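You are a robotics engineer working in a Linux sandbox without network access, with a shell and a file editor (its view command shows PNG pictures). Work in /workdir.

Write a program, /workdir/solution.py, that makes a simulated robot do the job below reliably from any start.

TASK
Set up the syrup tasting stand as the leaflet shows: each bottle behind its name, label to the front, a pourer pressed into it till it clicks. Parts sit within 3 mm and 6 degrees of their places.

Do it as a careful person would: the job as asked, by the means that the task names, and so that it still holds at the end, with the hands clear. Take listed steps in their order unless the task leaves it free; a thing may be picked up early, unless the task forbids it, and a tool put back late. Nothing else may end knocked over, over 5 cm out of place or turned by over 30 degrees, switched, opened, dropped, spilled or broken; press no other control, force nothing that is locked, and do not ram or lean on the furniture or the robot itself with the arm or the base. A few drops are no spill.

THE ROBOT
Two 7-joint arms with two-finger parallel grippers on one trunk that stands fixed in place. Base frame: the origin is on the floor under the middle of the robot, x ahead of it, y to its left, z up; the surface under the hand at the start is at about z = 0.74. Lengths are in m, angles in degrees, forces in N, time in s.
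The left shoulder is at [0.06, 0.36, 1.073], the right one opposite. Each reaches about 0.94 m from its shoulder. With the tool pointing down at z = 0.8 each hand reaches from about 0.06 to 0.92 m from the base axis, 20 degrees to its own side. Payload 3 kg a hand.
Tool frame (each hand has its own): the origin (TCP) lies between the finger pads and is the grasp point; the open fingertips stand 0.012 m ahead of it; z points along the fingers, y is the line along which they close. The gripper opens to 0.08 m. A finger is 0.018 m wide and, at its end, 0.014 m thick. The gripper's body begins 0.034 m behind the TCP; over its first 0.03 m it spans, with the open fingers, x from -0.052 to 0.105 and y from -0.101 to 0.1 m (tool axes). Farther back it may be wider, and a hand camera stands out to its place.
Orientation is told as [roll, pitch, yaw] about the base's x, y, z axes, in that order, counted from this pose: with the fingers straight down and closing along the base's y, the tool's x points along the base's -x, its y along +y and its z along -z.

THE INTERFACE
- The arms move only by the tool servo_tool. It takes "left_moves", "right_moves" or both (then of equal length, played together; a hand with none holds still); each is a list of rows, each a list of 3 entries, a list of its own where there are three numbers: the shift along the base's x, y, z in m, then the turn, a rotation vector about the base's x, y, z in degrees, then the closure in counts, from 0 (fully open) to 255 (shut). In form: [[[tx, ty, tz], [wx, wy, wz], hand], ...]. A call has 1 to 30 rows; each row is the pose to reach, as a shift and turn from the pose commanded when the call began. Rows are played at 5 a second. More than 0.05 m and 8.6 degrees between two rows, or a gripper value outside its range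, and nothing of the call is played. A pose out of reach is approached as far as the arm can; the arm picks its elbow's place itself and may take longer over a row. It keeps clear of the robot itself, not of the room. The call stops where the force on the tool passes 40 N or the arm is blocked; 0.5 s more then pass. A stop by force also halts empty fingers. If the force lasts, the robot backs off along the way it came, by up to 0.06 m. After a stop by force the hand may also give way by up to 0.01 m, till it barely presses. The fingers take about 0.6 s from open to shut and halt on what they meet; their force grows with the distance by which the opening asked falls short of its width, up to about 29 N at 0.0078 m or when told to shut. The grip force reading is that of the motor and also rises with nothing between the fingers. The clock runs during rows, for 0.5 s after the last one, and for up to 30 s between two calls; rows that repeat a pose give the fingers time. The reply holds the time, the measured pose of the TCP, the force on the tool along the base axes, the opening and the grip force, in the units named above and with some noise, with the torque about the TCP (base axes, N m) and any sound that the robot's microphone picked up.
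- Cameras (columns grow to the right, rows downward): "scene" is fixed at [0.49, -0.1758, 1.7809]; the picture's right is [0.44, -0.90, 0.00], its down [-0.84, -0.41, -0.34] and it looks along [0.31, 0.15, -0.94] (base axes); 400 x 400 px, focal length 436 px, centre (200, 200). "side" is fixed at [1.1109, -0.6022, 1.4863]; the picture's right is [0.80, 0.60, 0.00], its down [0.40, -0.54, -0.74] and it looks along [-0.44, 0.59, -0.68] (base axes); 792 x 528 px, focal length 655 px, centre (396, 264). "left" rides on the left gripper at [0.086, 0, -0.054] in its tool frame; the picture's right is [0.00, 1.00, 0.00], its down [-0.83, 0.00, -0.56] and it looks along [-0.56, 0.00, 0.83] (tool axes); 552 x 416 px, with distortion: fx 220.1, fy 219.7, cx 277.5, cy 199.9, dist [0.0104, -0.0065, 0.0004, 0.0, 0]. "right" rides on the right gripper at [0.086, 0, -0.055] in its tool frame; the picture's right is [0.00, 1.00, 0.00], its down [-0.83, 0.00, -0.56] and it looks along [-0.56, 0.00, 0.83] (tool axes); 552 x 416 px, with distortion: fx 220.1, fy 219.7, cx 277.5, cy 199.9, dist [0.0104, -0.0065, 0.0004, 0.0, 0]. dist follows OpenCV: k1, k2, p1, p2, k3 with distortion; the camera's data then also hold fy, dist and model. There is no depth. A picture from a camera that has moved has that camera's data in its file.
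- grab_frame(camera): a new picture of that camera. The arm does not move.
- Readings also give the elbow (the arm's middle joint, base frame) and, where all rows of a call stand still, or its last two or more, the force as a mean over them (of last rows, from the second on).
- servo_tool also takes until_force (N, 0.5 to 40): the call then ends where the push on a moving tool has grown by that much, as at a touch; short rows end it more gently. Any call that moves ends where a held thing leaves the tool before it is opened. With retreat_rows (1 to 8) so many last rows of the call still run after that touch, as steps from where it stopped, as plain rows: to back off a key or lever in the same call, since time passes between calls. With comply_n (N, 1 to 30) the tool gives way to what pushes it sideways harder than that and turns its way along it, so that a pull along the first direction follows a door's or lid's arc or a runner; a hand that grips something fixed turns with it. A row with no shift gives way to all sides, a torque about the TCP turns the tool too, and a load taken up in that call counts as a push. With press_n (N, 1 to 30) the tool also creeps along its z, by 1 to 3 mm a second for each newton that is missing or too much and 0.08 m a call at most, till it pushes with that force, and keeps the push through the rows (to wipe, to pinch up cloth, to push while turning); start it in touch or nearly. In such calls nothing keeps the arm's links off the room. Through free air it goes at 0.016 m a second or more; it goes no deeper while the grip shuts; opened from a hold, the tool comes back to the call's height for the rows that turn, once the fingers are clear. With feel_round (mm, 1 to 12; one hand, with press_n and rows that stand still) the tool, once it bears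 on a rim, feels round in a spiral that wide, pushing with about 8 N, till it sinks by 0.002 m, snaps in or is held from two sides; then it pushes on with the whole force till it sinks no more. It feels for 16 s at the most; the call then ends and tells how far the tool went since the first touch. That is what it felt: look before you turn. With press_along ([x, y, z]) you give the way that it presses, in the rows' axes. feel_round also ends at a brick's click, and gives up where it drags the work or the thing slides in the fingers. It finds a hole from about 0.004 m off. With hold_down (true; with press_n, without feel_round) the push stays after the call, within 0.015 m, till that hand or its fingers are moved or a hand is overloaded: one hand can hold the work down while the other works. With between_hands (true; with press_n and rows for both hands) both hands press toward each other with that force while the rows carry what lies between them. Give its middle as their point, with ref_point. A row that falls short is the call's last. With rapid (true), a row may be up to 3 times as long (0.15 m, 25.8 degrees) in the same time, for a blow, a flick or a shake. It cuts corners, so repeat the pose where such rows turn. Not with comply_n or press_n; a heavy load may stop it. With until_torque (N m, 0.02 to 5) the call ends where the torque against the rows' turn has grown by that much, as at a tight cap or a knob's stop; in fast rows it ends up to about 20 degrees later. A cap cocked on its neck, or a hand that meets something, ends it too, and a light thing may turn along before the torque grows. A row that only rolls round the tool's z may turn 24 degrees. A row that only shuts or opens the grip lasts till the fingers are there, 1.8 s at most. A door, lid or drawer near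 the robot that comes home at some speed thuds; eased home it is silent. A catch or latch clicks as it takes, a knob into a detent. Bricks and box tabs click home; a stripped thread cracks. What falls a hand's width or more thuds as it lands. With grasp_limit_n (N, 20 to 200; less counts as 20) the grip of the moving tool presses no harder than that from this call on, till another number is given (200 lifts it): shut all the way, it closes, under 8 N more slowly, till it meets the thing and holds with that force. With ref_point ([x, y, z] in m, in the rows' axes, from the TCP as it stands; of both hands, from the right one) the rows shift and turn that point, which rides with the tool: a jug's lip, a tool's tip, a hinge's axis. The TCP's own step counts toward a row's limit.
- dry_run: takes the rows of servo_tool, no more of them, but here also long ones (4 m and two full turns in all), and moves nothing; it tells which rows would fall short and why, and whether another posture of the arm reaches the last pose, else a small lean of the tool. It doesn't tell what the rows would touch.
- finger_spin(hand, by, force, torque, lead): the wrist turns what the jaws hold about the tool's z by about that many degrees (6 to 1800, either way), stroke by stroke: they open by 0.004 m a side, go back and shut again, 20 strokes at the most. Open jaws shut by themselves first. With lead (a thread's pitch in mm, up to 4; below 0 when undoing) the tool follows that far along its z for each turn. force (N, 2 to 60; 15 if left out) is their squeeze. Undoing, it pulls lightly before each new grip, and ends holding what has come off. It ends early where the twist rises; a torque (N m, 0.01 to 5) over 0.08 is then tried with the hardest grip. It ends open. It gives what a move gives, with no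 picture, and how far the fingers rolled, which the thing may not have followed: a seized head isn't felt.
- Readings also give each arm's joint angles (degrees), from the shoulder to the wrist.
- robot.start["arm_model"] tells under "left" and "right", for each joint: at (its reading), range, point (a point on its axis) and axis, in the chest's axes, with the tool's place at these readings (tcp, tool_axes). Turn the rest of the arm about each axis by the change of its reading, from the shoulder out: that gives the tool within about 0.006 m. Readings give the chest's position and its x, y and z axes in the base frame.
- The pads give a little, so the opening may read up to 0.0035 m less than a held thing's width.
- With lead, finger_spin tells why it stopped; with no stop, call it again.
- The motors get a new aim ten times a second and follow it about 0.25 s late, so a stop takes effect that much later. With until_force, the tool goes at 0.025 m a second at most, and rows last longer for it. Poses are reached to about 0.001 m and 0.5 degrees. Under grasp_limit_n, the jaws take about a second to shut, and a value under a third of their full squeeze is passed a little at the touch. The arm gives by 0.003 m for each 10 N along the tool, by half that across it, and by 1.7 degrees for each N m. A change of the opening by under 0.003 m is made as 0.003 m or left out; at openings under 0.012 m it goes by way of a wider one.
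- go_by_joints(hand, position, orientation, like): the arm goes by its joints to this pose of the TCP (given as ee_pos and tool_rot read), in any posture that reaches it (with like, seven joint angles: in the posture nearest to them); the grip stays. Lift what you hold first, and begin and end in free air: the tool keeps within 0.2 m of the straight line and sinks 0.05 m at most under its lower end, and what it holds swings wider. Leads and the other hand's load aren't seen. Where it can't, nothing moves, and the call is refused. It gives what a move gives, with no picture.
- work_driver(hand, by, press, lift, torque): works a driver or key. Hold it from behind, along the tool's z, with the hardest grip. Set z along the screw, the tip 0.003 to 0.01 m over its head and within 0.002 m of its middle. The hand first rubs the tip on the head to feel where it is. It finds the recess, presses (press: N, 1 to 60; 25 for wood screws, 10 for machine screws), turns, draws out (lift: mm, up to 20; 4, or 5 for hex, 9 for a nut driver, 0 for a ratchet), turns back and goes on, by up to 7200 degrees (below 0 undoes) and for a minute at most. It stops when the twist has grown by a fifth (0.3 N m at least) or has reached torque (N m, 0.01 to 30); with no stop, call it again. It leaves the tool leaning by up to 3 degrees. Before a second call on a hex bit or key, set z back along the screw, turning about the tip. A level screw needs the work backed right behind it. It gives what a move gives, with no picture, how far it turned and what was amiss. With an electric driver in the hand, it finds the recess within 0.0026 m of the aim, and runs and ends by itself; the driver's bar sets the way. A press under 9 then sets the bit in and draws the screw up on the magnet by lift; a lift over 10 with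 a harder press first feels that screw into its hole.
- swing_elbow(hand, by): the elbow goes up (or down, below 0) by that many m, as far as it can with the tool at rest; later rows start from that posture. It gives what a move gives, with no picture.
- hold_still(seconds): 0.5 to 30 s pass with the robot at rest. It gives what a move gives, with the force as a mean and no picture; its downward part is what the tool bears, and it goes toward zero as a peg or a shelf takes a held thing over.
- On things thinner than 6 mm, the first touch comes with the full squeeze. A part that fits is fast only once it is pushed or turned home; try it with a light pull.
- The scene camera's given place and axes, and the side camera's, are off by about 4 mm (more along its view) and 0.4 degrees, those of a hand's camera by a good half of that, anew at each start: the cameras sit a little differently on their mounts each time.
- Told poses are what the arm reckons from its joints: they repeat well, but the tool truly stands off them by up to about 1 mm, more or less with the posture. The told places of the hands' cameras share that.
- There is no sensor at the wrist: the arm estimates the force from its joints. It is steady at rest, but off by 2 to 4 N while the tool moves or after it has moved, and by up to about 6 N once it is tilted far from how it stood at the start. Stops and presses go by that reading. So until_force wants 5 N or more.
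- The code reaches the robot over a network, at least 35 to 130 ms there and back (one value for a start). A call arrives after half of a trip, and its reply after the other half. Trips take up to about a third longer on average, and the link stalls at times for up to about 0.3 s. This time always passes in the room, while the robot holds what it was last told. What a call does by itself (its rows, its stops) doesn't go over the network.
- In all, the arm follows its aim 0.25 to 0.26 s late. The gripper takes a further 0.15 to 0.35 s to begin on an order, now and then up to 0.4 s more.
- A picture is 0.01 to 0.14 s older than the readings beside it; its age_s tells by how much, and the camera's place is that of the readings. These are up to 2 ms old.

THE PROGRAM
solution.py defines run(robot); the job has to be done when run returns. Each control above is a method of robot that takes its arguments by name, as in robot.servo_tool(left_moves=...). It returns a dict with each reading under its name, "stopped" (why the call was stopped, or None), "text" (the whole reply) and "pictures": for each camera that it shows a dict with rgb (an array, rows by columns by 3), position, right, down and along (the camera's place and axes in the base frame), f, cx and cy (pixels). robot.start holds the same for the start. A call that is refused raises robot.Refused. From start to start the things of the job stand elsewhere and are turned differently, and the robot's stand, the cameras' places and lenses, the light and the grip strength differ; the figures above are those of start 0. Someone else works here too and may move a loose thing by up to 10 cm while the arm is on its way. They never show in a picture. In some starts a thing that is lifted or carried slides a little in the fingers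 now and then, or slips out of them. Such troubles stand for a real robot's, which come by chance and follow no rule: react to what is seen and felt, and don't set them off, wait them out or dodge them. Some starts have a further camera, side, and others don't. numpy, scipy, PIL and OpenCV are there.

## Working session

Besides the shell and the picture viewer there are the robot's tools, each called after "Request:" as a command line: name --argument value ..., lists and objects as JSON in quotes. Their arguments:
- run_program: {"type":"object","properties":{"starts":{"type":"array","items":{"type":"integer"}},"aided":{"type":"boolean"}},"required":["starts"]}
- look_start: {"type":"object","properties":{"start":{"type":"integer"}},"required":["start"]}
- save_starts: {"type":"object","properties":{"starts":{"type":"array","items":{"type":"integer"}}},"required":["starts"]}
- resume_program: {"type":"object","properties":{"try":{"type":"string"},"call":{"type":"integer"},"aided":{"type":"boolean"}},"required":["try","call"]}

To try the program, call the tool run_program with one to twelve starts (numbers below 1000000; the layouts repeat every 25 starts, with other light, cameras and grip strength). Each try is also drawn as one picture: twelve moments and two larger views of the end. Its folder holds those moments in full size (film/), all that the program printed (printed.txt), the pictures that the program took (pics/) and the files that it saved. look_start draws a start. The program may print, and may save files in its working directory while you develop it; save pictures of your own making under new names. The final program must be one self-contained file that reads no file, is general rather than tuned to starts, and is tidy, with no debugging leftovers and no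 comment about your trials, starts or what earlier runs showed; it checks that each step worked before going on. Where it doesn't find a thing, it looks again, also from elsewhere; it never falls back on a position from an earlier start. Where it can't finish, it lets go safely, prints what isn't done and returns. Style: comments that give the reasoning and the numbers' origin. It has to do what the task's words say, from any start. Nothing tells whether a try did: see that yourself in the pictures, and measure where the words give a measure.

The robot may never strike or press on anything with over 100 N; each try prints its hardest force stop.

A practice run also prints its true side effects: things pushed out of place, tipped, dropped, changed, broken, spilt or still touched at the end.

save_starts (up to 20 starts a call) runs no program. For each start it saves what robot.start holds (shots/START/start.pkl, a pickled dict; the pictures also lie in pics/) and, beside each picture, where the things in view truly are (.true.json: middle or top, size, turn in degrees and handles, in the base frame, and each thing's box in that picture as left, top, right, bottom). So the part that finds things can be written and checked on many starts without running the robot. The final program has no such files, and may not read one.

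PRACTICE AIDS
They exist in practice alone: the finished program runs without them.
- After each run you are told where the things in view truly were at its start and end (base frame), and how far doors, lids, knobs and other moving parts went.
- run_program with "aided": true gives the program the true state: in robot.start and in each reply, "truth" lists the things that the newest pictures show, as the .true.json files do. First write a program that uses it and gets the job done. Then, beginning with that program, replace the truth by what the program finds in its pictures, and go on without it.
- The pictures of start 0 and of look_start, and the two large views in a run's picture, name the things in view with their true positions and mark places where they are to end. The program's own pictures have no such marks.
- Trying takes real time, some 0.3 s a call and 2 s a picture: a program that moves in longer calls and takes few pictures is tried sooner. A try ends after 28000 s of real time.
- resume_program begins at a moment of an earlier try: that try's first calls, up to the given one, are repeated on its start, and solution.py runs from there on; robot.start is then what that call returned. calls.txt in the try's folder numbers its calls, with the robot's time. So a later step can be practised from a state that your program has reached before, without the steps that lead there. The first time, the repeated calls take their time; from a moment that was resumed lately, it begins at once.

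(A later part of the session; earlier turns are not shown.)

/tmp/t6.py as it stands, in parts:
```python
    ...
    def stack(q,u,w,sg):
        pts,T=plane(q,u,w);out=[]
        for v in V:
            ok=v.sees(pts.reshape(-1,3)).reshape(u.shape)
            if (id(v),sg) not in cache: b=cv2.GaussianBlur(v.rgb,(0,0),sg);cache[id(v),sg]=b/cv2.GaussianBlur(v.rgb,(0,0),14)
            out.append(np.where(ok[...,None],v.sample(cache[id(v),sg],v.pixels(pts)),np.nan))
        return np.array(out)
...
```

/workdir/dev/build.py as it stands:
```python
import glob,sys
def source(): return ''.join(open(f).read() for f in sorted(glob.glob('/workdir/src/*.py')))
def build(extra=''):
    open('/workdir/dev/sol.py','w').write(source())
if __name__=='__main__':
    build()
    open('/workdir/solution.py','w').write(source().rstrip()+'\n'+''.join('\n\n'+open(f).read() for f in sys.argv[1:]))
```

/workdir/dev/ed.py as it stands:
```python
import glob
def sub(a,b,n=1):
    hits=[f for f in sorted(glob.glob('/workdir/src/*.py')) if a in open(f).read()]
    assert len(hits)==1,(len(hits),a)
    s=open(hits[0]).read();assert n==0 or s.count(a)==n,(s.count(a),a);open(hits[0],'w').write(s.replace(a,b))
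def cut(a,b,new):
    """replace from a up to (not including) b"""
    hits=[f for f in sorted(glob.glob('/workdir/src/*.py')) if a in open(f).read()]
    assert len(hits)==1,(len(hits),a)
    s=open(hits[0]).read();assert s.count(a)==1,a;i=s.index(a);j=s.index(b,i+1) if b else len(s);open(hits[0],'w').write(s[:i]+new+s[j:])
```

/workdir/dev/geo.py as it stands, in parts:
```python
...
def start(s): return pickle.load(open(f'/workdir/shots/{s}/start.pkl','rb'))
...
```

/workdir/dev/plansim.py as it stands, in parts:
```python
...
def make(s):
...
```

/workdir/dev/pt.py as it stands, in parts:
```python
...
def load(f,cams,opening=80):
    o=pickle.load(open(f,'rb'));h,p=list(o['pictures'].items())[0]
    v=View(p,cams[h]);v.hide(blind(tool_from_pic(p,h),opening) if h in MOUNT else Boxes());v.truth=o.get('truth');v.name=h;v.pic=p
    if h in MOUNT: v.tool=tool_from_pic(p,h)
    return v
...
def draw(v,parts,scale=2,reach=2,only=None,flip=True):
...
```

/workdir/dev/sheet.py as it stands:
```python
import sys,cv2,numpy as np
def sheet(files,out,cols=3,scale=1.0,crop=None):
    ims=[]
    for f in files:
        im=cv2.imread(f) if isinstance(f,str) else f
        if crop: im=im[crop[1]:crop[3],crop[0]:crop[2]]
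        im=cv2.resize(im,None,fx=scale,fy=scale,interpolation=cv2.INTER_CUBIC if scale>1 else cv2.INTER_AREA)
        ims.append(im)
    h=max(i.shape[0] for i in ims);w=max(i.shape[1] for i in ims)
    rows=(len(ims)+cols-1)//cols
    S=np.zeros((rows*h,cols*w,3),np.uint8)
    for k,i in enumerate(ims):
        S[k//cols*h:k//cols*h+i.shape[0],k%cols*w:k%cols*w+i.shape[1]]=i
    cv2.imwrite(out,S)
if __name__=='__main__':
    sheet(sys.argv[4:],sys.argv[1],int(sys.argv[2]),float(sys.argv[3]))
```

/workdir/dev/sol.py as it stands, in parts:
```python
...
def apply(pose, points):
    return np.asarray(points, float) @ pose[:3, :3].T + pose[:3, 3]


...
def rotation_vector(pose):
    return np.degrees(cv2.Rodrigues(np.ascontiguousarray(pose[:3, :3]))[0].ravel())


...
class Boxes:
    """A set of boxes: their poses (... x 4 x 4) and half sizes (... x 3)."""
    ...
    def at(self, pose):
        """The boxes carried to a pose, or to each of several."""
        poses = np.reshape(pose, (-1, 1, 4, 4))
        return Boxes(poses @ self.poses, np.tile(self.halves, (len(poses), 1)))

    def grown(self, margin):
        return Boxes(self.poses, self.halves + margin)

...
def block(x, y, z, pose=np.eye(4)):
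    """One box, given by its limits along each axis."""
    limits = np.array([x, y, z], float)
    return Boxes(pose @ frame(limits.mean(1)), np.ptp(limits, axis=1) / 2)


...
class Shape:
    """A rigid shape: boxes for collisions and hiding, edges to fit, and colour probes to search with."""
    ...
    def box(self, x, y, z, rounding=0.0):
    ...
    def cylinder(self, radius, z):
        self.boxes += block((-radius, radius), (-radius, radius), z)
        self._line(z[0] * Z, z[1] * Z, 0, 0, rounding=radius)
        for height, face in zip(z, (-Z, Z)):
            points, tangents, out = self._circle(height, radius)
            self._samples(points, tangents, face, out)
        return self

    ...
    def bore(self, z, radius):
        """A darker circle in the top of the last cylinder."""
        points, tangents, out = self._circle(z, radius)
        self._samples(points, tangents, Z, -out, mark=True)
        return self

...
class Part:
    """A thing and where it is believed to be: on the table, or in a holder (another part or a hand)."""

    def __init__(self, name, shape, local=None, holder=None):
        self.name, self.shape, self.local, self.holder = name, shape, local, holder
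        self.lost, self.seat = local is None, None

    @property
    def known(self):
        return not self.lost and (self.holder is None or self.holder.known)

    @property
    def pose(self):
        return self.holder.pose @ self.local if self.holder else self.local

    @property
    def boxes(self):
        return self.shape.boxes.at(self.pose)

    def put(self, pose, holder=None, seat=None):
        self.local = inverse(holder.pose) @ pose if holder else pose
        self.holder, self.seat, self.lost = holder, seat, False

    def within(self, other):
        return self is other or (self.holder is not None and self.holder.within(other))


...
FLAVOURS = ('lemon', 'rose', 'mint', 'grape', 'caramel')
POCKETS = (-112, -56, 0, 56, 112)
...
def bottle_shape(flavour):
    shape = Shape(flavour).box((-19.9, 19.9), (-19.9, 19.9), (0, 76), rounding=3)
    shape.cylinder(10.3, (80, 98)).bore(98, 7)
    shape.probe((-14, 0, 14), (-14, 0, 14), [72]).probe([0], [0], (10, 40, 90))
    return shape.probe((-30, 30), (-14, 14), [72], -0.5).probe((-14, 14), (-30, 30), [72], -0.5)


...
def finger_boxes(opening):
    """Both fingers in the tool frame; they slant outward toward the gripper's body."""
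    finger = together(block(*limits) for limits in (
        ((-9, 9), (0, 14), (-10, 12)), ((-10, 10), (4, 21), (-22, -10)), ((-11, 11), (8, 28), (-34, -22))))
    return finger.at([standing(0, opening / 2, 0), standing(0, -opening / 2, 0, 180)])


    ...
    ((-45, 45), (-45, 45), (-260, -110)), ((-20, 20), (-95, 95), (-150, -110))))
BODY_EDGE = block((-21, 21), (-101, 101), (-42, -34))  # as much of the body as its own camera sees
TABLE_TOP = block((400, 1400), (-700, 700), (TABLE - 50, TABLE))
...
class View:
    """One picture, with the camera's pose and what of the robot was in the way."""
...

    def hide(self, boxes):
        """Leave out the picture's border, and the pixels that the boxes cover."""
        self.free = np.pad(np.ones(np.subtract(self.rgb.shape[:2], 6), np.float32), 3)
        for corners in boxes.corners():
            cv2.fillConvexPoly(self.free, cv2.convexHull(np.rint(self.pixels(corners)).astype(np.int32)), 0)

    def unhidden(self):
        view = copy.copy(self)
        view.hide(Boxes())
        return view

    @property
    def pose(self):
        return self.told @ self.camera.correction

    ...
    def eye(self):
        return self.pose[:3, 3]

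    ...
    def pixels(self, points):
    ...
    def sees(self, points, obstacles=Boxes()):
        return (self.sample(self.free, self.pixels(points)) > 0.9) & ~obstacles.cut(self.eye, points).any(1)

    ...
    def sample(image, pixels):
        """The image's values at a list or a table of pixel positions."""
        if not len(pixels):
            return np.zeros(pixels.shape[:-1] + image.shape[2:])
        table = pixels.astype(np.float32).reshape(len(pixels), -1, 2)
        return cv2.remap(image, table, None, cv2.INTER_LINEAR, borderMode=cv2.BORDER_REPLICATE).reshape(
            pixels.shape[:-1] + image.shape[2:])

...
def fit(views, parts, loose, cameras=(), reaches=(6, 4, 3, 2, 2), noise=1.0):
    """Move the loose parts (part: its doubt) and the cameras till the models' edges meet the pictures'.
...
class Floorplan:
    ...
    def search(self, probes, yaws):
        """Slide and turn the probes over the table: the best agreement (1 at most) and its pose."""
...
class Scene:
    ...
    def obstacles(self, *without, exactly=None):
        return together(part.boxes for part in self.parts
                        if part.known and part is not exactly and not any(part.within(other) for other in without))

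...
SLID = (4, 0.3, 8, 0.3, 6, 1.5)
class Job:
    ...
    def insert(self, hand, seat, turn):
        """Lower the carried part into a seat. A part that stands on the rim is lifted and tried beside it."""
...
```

```bash
cd /workdir && cat > dev/lg.py <<'EOF'
"""lg.py LOG from to [mode]  mode: s = drop plain travel rows and far parts"""
import sys,re
f,a,b=sys.argv[1],int(sys.argv[2]),int(sys.argv[3]);pat=sys.argv[4] if len(sys.argv)>4 else None
n=0
for l in open(f if f.endswith('txt') else f'/workdir/runs/{f}/log.txt'):
    m=re.match(r'\[ *(\d+) ',l)
    if m:n=int(m[1])
    if a<=n<=b and (not pat or re.search(pat,l)):
        l=re.sub(r'^\[ *(\d+) +[\d.]+\] *',r'\1 ',l.rstrip());l=re.sub(r' +',' ',l);l=l.replace('[ ','[').replace(' ]',']').replace('-0. ','0 ').replace('0. ','0 ').replace("{'until_force': ",'{').replace('> servo','>')
        if not (pat and 'q' in pat.split('|')): l=re.sub(r' q \[[^\]]*\]','',l)
        print(l[:260])
EOF
python3 dev/lg.py 011_start10 83 112 'jaws|base d|until|insert|take|release|!'; python3 dev/lg.py 011_start5 40 164 'jaws|base d|until|insert|take|release|!' | head -70
```

```text
84 > l 17r {7.0} [673.5 84.9 823.6] [0 -3.2 -102.7] F [-1.2 -2.9 -1.2] w38.4
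85 release left G(0.0,0.0,69.0 y0.0 l0.0)w38.5 base the lemon bottle in its pocket
87 take left rose bottle G(0.0,0.0,69.0 y0.0 l0.0)w38.5
 base d[0.2 0.4 -0.][0 0 0.4] n88 s0.74 E[1.3 0.9 0.7] -0.0 t0
92 > l 15r {7.0} [741.3 423.8 808.5] [-0.3 0.3 -101.7] F [-0.9 0.5 1.3] w51.9
94 insert left the rose bottle in its pocket 0
98 fit 1v #23: jaws d[-2.2 0.1 1.2][-0.1 -0.7 0.3] n56 s0.57 E[-0.2 -3. -1.4] -0.0 t0
 base d[-0.1 -0.4 -0.][0 0 -0.3] n518 s0.82 E[0.9 1.1 0.7] -0.3 t0
100 > l 17r {7.0} [661.7 28.6 834.7] [-0.1 1. -102.2] F [-0.3 -0.8 1.2] w38.7 stopped in row 12 (left hand): the force on the tool changed by as much as was asked; the commanded pose now lies on the row's line, as far along as the tool got
103 fit 1v #24: jaws d[0.3 0 -0.2][0 0.4 -0.3] n56 s0.46 E[0.4 -2.5 -0.8] -0.1 t1
103 fit 1v #24: jaws d[0 0 0.][0 0 -0.] n58 s0.45 E[0.4 -2.9 -1.] -0.4 t1
 base d[0.1 0.2 0.][0 0 0.] n537 s0.83 E[1. 0.9 0.7] -0.3 t0
105 > l 17r {7.0} [661.7 29.2 834.8] [-0.2 0.3 -102.2] F [-0.6 0.3 1.5] w38.7 stopped in row 11 (left hand): the force on the tool changed by as much as was asked; the commanded pose now lies on the row's line, as far along as the tool got
108 fit 1v #25: jaws d[0.2 0 -0.2][0 0.5 -0.4] n58 s0.47 E[0.3 -3.1 -1.7] 0.0 t1
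108 fit 1v #25: jaws d[0 0 -0.][0 0 -0.] n58 s0.45 E[0.2 -3.5 -1.9] -0.4 t1
 base d[0.1 0 0.][0 0 -0.] n540 s0.84 E[1. 0.8 0.7] -0.3 t0
110 > l 17r {7.0} [660 26.8 832.7] [0 0.5 -102.2] F [-0.2 -2.3 -0.1] w38.7 stopped in row 13 (left hand): the force on the tool changed by as much as was asked; the commanded pose now lies on the row's line, as far along as the tool got
40 release left G(0.0,0.0,20.0 y0.0 l0.0)w29.4 base the drip grid in its trough
 base d[0.6 -0.1 -0.][0 0 -0.2] n1016 s0.90 E[-0.7 0.1 0.7] -0.2 t0
 base d[-0.9 -0.2 -0.][0 0 0.1] n1064 s0.86 E[-0.8 1. 0.7] -0.1 t0
 base d[0.9 0.5 -0.][0 0 0.1] n2122 s0.90 E[-0.3 0 0.7] 0.1 t0
48 take right base G(28.0,6.0,28.0 y90.0 l0.0)w15
 base d[0.7 0.7 0.][0 0 -0.] n810 s0.63 E[0.3 -0.8 0.7] 0.0 t0
54 > r 9r {7.0} [752.9 -37.8 768.] [0 0.1 -4.9] F [0.6 1.2 0.9] w26.9
56 > r 21r {15} [670.3 -75.3 768.1] [-0.3 0 12.] F [0.7 -0.2 -1.] w15.0
57 > r 6r {15} [652.7 -66.4 768.2] [-0.5 -0.1 10.1] F [1.8 0.4 -1.5] w15.0
57 release right G(28.0,6.0,28.0 y90.0 l0.0)w15
 base d[0 2. 0.][0 0 0.1] n1066 s0.91 E[-0.1 0.2 0.8] 0.2 t0
 base d[0.3 0.9 0.][0 0 -0.] n1064 s0.89 E[0.9 0.1 0.8] 0.1 t0
 base d[0 -0.8 -0.][0 0 -0.1] n2090 s0.90 E[0.1 0 0.8] 0.1 t0
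68 take left caramel bottle G(0.0,0.0,69.0 y0.0 l10.0)w38.5
 base d[-0.6 -0.3 -0.][0 0 0.1] n233 s0.82 E[-0.3 0.4 0.8] 0.2 t0
74 > l 15r {7.0} [789.7 269.6 809.6] [0 -10.2 -91.7] F [-0.5 -2.1 1.8] w51.8
76 insert left the caramel bottle in its pocket 0
78 fit 1v #20: jaws d[-4.1 0 3.7][0 2.3 -0.1] n83 s0.48 E[0.6 -3.1 -2.3] 0.2 t0
 base d[0.4 0.2 -0.][0 0 -0.2] n409 s0.81 E[0 0.1 0.8] -0.0 t0
80 > l 17r {7.0} [669.8 -145.4 823.7] [-0.1 -12.5 -79.9] F [1.6 -5. 1.7] w38.1
81 release left G(0.0,0.0,69.0 y0.0 l10.0)w38.5 base the caramel bottle in its pocket
83 take left grape bottle G(0.0,0.0,69.0 y0.0 l0.0)w38.5
 base d[-0.3 -0.2 0.][0 0 0.2] n52 s0.96 E[-0.2 0.3 0.8] 0.2 t0
88 > l 15r {7.0} [616.9 349. 809.] [-0.3 0 -60.5] F [-0.3 -1.1 2.] w51.8
90 insert left the grape bottle in its pocket 0
93 fit 1v #22: jaws d[-4.6 0.1 6.5][0 -1.4 0.3] n92 s0.35 E[0.5 -4.7 -6.5] 0.0 t0
 base d[0.4 0.3 0.][0 0 -0.3] n586 s0.89 E[0.1 0 0.8] -0.2 t0
95 fit 1v #23: jaws d[-0.1 0 0.][0 0 -0.1] n93 s0.26 E[0.7 -4.3 -6.6] 0.1 t1
95 fit 1v #23: jaws d[-0.1 0 0.][0 0 -0.] n92 s0.33 E[0.6 -4.3 -6.6] 0.1 t1
 base d[0 0.1 -0.][0 0 0.] n605 s0.87 E[0.2 0.1 0.7] -0.2 t0
97 > l 17r {7.0} [659.8 -89.7 834.7] [-0.1 1.5 -80.1] F [0 -3.3 1.] w38.1 stopped in row 16 (left hand): the force on the tool changed by as much as was asked; the commanded pose now lies on the row's line, as far along as the tool got
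100 fit 1v #24: jaws d[0.6 -0.1 -4.7][0.1 2.3 -1.1] n81 s0.37 E[0.4 -3. -2.] 1.2 t1
 base d[0.1 -0.1 -0.][0 0 -0.] n598 s0.89 E[0.2 0 0.7] -0.2 t0
102 > l 17r {7.0} [659.3 -92.2 822.4] [0.1 -1.2 -80.8] F [0.5 -4.9 1.3] w38.1
103 release left G(0.0,0.0,69.0 y0.0 l0.0)w38.5 base the grape bottle in its pocket
105 take left mint bottle G(0.0,0.0,69.0 y0.0 l0.0)w38.5
 base d[-0.5 0.1 -0.][0 0 0.3] n416 s0.96 E[0.2 0.5 0.7] 0.1 t0
110 > l 15r {7.0} [640.6 249.4 809.2] [-0.2 -0.1 -108.3] F [0.6 -1.6 -0.5] w51.8
112 insert left the mint bottle in its pocket 0
115 fit 1v #26: jaws d[-4.4 0.2 2.7][-0.1 -0.8 0.5] n82 s0.29 E[0.5 -4.5 -2.9] -0.7 t0
115 fit 1v #26: jaws d[-0.1 0 -0.1][0 0 0.] n82 s0.05 E[-0.5 0 -0.2] -0.1 t0
 base d[0.5 -0.1 -0.][0 0 -0.3] n575 s0.86 E[0.2 0 0.7] -0.2 t0
117 > l 17r {7.0} [651. -38.5 822.3] [-0.1 -0.2 -80.1] F [0.9 -1.3 3.2] w38.1
118 release left G(0.0,0.0,69.0 y0.0 l0.0)w38.5 base the mint bottle in its pocket
120 take left rose bottle G(0.0,0.0,69.0 y0.0 l0.0)w38.5
126 > l 15r {7.0} [762.3 400.4 808.8] [0.3 -0.2 89.] F [0 -0.7 1.6] w51.8
128 insert left the rose bottle in its pocket 0
131 fit 1v #28: jaws d[-3.4 0 7.1][0 -0.3 -0.3] n94 s0.63 E[0.7 -3.7 -7.7] 0.4 t0
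 base d[-0.2 0.4 -0.][0 0 0.3] n497 s0.80 E[0.5 0.2 0.7] 0.1 t0
133 fit 1v #29: jaws d[-0.1 0.1 -0.1][0 0.2 -0.4] n94 s0.66 E[0.3 -3.6 -7.5] 0.3 t0
133 fit 1v #29: jaws d[0 0 0.1][0 0 -0.] n98 s0.63 E[0.2 -3.6 -7.6] -0.1 t0
 base d[0 -0.3 -0.][0 0 -0.] n499 s0.84 E[0.2 0.2 0.7] 0.1 t0
135 > l 17r {7.0} [640.7 19.3 834.7] [0.2 0.4 -80.4] F [0.5 -2.2 0.8] w38.1 stopped in row 16 (left hand): the force on the tool changed by as much as was asked; the commanded pose now lies on the row's line, as far along as the tool got
138 fit 1v #30: jaws d[-0.1 0 0.6][-0.1 -0.2 -0.1] n95 s0.64 E[-0.1 -4. -7.7] 0.6 t1
138 fit 1v #30: jaws d[0 0 0.1][0 0 -0.] n98 s0.62 E[-0.2 -3.9 -7.2] 0.5 t1
 base d[-0.3 -0.2 -0.][0 0 0.] n491 s0.82 E[0 0.4 0.7] 0.1 t0
140 > l 17r {7.0} [641. 18.9 834.6] [0.2 0.4 -80.4] F [0.4 -2.2 0.3] w38.1 stopped in row 16 (left hand): the force on the tool changed by as much as was asked; the commanded pose now lies on the row's line, as far along as the tool got
143 fit 1v #31: jaws d[0.2 0 -0.8][0 0.4 -0.4] n91 s0.63 E[0.4 -3.9 -6.2] 0.4 t0
143 fit 1v #31: jaws d[0 0 0.1][0 0 0.] n98 s0.64 E[0.5 -4.2 -7.2] -0.1 t0
 base d[0 0.1 -0.][0 0 -0.2] n493 s0.83 E[0 0.4 0.7] -0.1 t0
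145 > l 17r {7.0} [641.3 16.6 832.3] [-0.1 0.1 -80.3] F [0.9 -2.7 -0.8] w38.1 stopped in row 17 (left hand): the force on the tool changed by as much as was asked; the commanded pose now lies on the row's line, as far along as the tool got
148 fit 1v #32: jaws d[-0.4 0.1 0.8][0 0.3 -0.3] n98 s0.59 E[0.7 -4.1 -8.4] 0.3 t1
148 fit 1v #32: jaws d[0 0 0.1][0 0 -0.] n98 s0.59 E[0.6 -3.9 -7.7] 0.0 t1
 base d[0.2 0.2 -0.][0 0 0.1] n494 s0.83 E[0.3 0.3 0.7] -0.0 t0
150 > l 17r {7.0} [639.7 21. 834.9] [0 0.5 -80.3] F [-0.4 -1.7 1.1] w38.1 stopped in row 16 (left hand): the force on the tool changed by as much as was asked; the commanded pose now lies on the row's line, as far along as the tool got
153 fit 1v #33: jaws d[-0.5 0.1 -0.9][0.1 1. -0.4] n89 s0.67 E[0.4 -4.1 -6.3] 0.4 t1
153 fit 1v #33: jaws d[0 0 0.][0 0 -0.] n98 s0.55 E[0.3 -4. -7.3] 0.1 t1
 base d[0 -0.1 -0.][0 0 0.2] n498 s0.83 E[0.2 0.2 0.7] 0.2 t0
155 > l 17r {7.0} [641.7 19.2 834.8] [-0.2 -0.2 -80.4] F [0.2 -1.7 0.3] w38.1 stopped in row 16 (left hand): the force on the tool changed by as much as was asked; the commanded pose now lies on the row's line, as far along as the tool got
158 fit 1v #34: jaws d[-0.5 0.1 0.1][0 0.6 -0.2] n92 s0.61 E[0.8 -4.4 -8.2] 0.2 t1
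```

```bash
cd /workdir && cat > dev/rv.py <<'EOF'
"""restore a logged view: job, view = restore('011_start5', 28)"""
import sys;sys.path.insert(0,'/workdir/dev')
from pt import *
import geo,types
def newjob(s=5): return Job(types.SimpleNamespace(start=geo.start(s)))
def setstate(job,st):
    P=job.scene.parts;H=P+[h.jaws for h in job.hands];seats=[s for x in job.planner.steps for s in x]
    for p,(n,l,h,lost,seat) in zip(P,st['parts']): p.local,p.holder,p.lost,p.seat=l,None if h is None else H[h],lost,None if seat is None else seats[seat]
    for h,(l,j,o,ld,c,i) in zip(job.hands,st['hands']): h.aim=h.local=l;h.jaws.local=j;h.opening=o;h.load=None if ld is None else P[ld];h.camera.correction=c;h.camera.information=i
    job.scene.unread={P[k] for k in st['unread']};job.front_edge=st['edge']
def restore(run,n,job=None):
    o=pickle.load(open(f'/workdir/runs/{run}/v{n:03d}.pkl','rb'));job=job or newjob();setstate(job,o['state'])
    name,pic=list(o['pictures'].items())[0];hand=[h for h in job.hands if h.name==name][0]
    v=View(pic,hand.camera);v.hide((finger_boxes(hand.opening)+BODY_EDGE).grown(1.5).at(hand.pose));v.truth=o['truth'];v.pic=pic;v.hand=hand
    return job,v
if __name__=='__main__':
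    out,cols,scale=sys.argv[1],int(sys.argv[2]),float(sys.argv[3]);ims=[]
    for a in sys.argv[4:]:
        if not a.isdigit(): run=a;continue
        job,v=restore(run,int(a));ims.append(draw(v,job.scene.parts,2))
    sheet(ims,out,cols,scale/2)
EOF
python3 dev/rv.py v/a.png 2 1.4 011_start5 20 22 26 28
```

```text
(no output)
```

View /workdir/v/a.png

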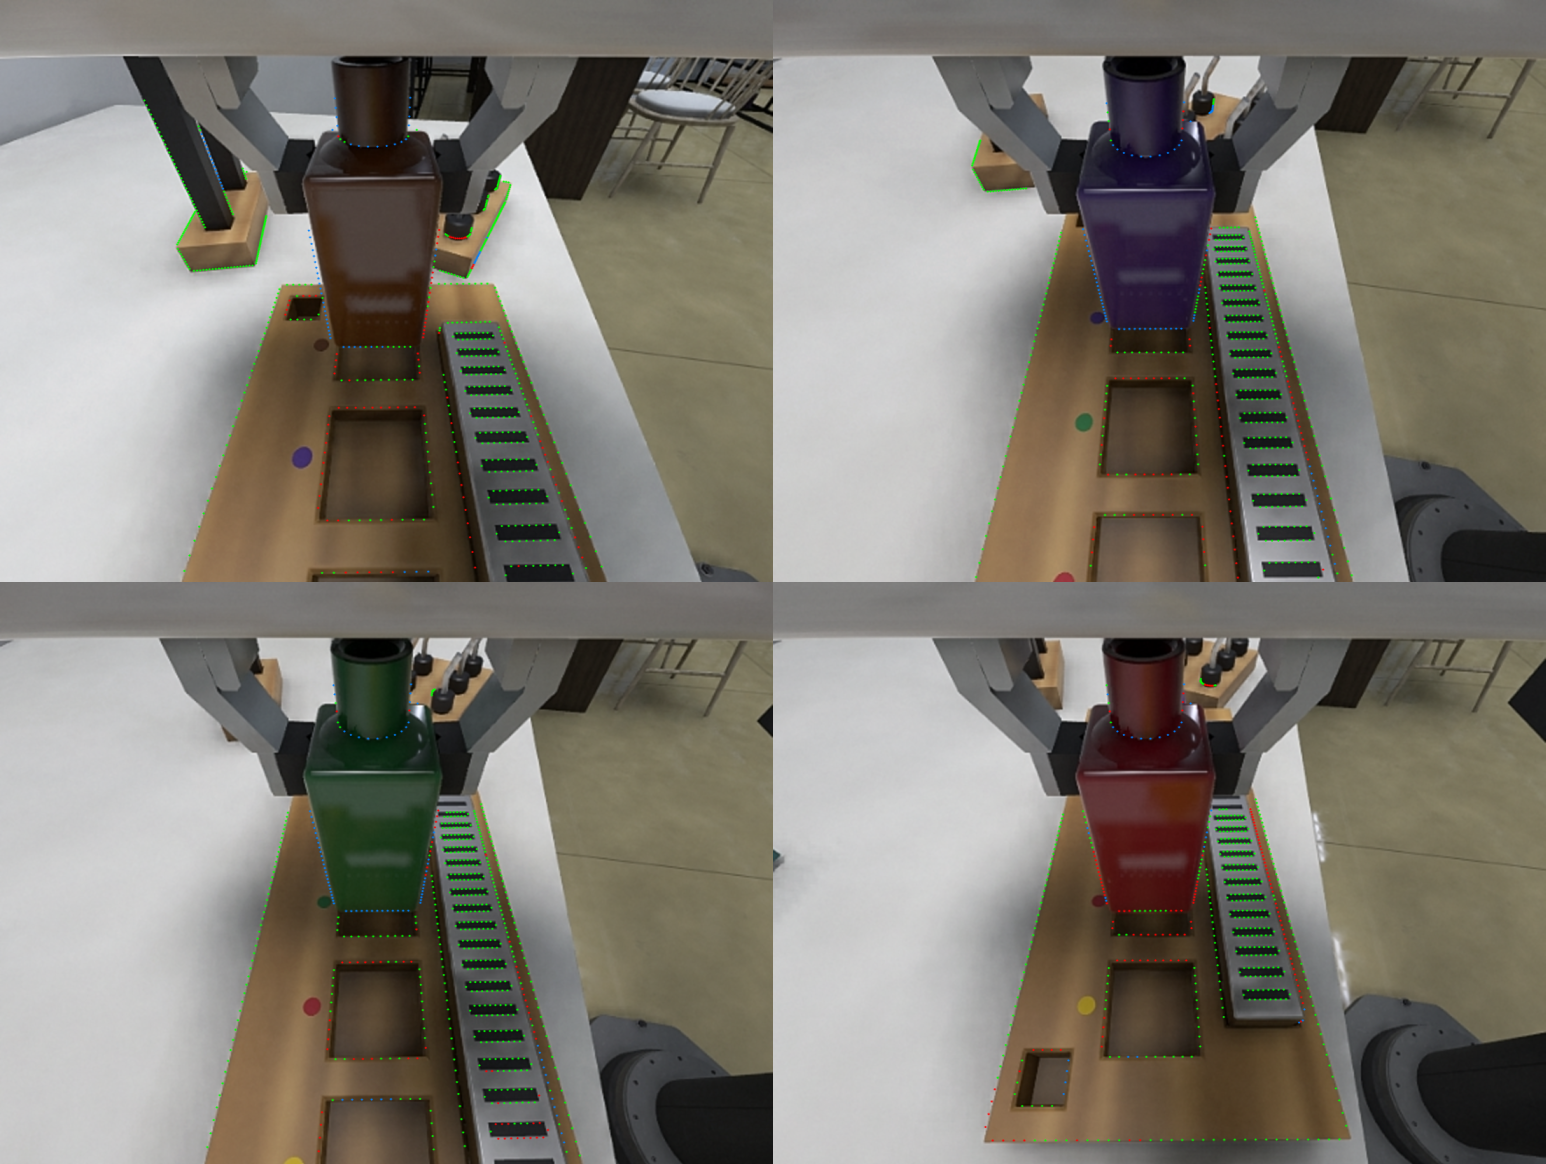

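```bash
cd /workdir && python3 - <<'EOF'
import sys;sys.path.insert(0,'/workdir/dev')
from ed import *
cut("    def hide(self, boxes):","    @property\n    def pose(self):\n        return self.told",'''    def hide(self, boxes):
        """Note what of the robot is in the way; `free` marks the pixels that it and the border leave."""
        self.blind = boxes
        self.free = np.pad(np.ones(np.subtract(self.rgb.shape[:2], 6), np.float32), 3)
        for corners in boxes.corners():
            cv2.fillConvexPoly(self.free, cv2.convexHull(np.rint(self.pixels(corners)).astype(np.int32)), 0)

    def unhidden(self):
        view = copy.copy(self)
        view.hide(Boxes())
        return view

''')
sub("        return (self.sample(self.free, self.pixels(points)) > 0.9) & ~obstacles.cut(self.eye, points).any(1)",
"""        pixels = self.pixels(points)
        inside = ((pixels > 3) & (pixels < np.subtract(self.rgb.shape[1::-1], 4))).all(1)
        return inside & ~(obstacles + self.blind).cut(self.eye, points).any(1)""")
EOF
cat > /tmp/b.py <<'EOF'
import sys;sys.path.insert(0,'/workdir/dev')
from rv import *
J=[restore(r,n) for r,n in [('011_start5',20),('011_start5',22),('011_start5',26),('011_start5',28),('011_start10',21),('011_start10',23)]]
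def mk(fl,w,r,h,nr,top=98):
    return Shape(fl,1.5).box((-w,w),(-w,w),(0,h),rounding=r).cylinder(nr,(80,top)).bore(top,7)
for w,r,h,nr in [(19.9,3,76,10.3),(19.5,3,76,10.3),(19.5,2,76,10.3),(19.5,1.5,76,10.3),(19.25,1.5,76,10.3),(19,1.5,76,10.3),(19.5,2,78,10.5),(19.5,2,74,10.)]:
    out=[]
    for job,v in J:
        b=v.hand.load;b.shape=mk(b.shape.colour,w,r,h,nr);v.hand.jaws.local=np.eye(4)
        rep=fit([v],job.scene.parts,{v.hand.jaws:SLID},reaches=(6,4,2,2))
        j=v.hand.jaws.local;out.append(f'{j[0,3]:5.1f}{j[2,3]:5.1f}{rotation_vector(j)[1]:5.1f} {rep[b][1]:.2f}|')
    print(w,r,h,nr,*out)
ims=[]
for job,v in J[:6]:
    b=v.hand.load;b.shape=mk(b.shape.colour,19.5,2,76,10.3);v.hand.jaws.local=np.eye(4)
    im=draw(v,job.scene.parts,4,only=[b]);ims.append(im[130:1060,800:1400])
sheet(ims,'/workdir/v/a.png',3,0.85)
EOF
python3 /tmp/b.py
```

```text
19.9 3 76 10.3  -3.1  1.6 -1.4 0.59|  -3.5  1.4 -2.9 0.43|  -4.6  2.4 -0.7 0.32|  -3.4  6.5  0.1 0.59|  -2.8  2.7  1.8 0.69|  -2.6  1.0  0.3 0.64|
19.5 3 76 10.3  -1.6  1.1 -0.0 0.57|  -1.9  0.4 -2.3 0.44|  -2.8  1.2 -0.4 0.31|  -1.9  1.9  1.5 0.62|  -1.3  1.3  1.5 0.74|  -0.8  0.0  0.6 0.63|
19.5 2 76 10.3  -2.3  1.8 -0.3 0.57|  -3.8  1.8 -1.0 0.39|  -3.8  2.1 -0.2 0.31|  -3.2  2.7  2.0 0.62|  -2.1  1.7  1.6 0.73|  -1.7  0.8  0.6 0.67|
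19.5 1.5 76 10.3  -2.8  2.1  0.2 0.57|  -4.2  2.0 -1.2 0.37|  -4.3  2.5 -0.2 0.31|  -3.6  3.0  2.0 0.60|  -2.4  1.8  1.7 0.70|  -2.1  1.2  0.3 0.66|
19.25 1.5 76 10.3  -1.4  1.5  0.0 0.60|  -3.1  1.3 -0.9 0.37|  -3.1  1.8 -0.0 0.29|  -2.3  1.8  1.6 0.63|  -1.6  1.3  1.5 0.75|  -1.0  0.6  0.4 0.64|
19 1.5 76 10.3  -0.2  0.9 -0.6 0.63|  -2.1  0.8 -0.5 0.38|  -2.0  1.1  0.2 0.31|  -1.1  0.9  1.2 0.63|  -0.7  0.4  1.3 0.75|   0.1  0.0  0.5 0.61|
19.5 2 78 10.5  -3.0  2.4  1.6 0.57|  -2.6  3.9 -2.5 0.37|  -4.0  3.4  0.1 0.29|  -2.0  4.5 -0.2 0.62|  -2.1  3.0  1.0 0.75|  -1.8  2.7  1.4 0.61|
19.5 2 74 10.0  -2.7  2.2  1.2 0.59|  -2.4 -0.1 -2.8 0.40|  -3.3 -0.2 -0.9 0.32|  -2.2  3.8  0.4 0.61|  -1.8  1.4  1.4 0.67|  -1.6 -1.2  0.4 0.69|
```

View /workdir/v/a.png

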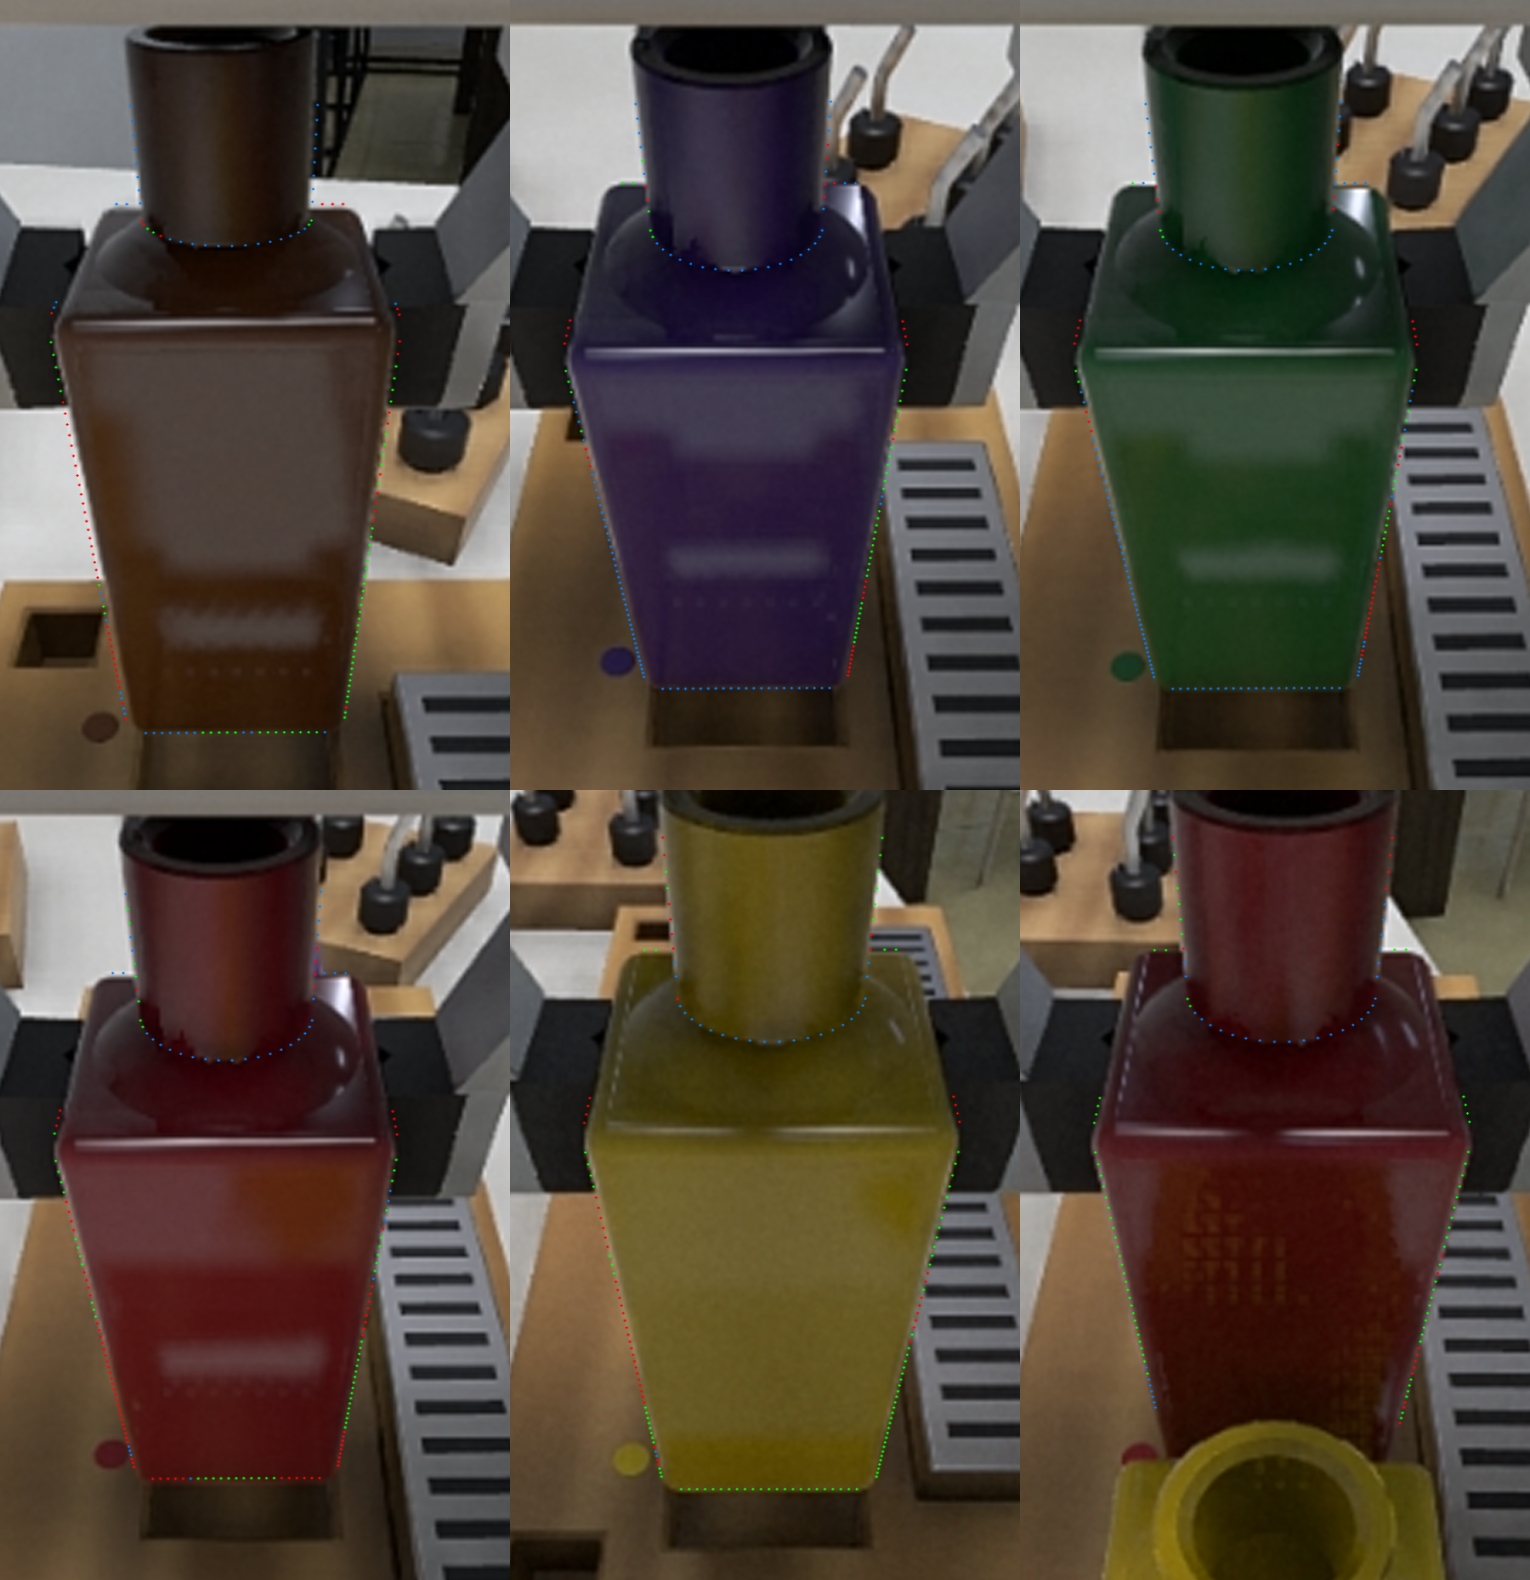

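```bash
cd /workdir && python3 - <<'EOF'
import sys;sys.path.insert(0,'/workdir/dev')
from ed import *
sub("box((-19.9, 19.9), (-19.9, 19.9), (0, 76), rounding=3)","box((-19.2, 19.2), (-19.2, 19.2), (0, 76), rounding=2.5)")
sub("BODY_EDGE = block((-21, 21), (-101, 101), (-42, -34))","BODY_EDGE = block((-19, 19), (-101, 101), (-42, -35))")
EOF
cat > dev/top.py <<'EOF'
import sys;sys.path.insert(0,'/workdir/dev')
from plansim import *
COL={'lemon':(0,220,220),'rose':(80,80,230),'mint':(60,180,60),'grape':(160,50,120),'caramel':(30,80,140),'wood':(110,170,210),'dark':(30,30,30),'teal':(170,170,0),None:(150,150,150)}
def top(job,title='',k=.33):
    im=np.full((int(600*k),int(1140*k),3),255,np.uint8)
    def px(p): return np.stack([(600-p[...,1])*k,(1090-p[...,0])*k],-1)
    for h in job.hands:
        for r in(805,870): cv2.circle(im,tuple(px(h.shoulder).astype(int)),int(r*k),(220,200,200),1,cv2.LINE_AA)
    cv2.line(im,(0,int((1090-531)*k)),(999,int((1090-531)*k)),(0,0,0))
    for p in sorted([p for p in job.scene.parts if p.known],key=lambda p:p.pose[2,3]):
        for c in p.boxes.corners(): cv2.fillConvexPoly(im,cv2.convexHull((px(c)*16).astype(np.int32)),COL[p.shape.colour] if p.name!='leaflet' else (225,225,225),cv2.LINE_AA,4)
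        if p.name=='base':
            for x,f in zip(POCKETS,FLAVOURS): cv2.circle(im,tuple(px(apply(p.pose,[x,6,0])).astype(int)),3,COL[f],-1)
        if p.name=='base' or 'bottle' in p.name:
            a,b=(160,68) if p.name=='base' else (20,22);q=px(apply(p.pose,[(-a,-b,0),(a,-b,0)])).astype(int);cv2.line(im,tuple(q[0]),tuple(q[1]),(0,0,0),2)
    cv2.putText(im,title,(5,18),0,.6,(0,0,255),2);cv2.rectangle(im,(0,0),im.shape[1::-1],(0,0,0));return im
if __name__=='__main__':
    sheet([top(make(s),str(s)) for s in range(25) if s!=15],'/workdir/v/a.png',4,1)
EOF
python3 dev/top.py
```

```text
(no output)
```

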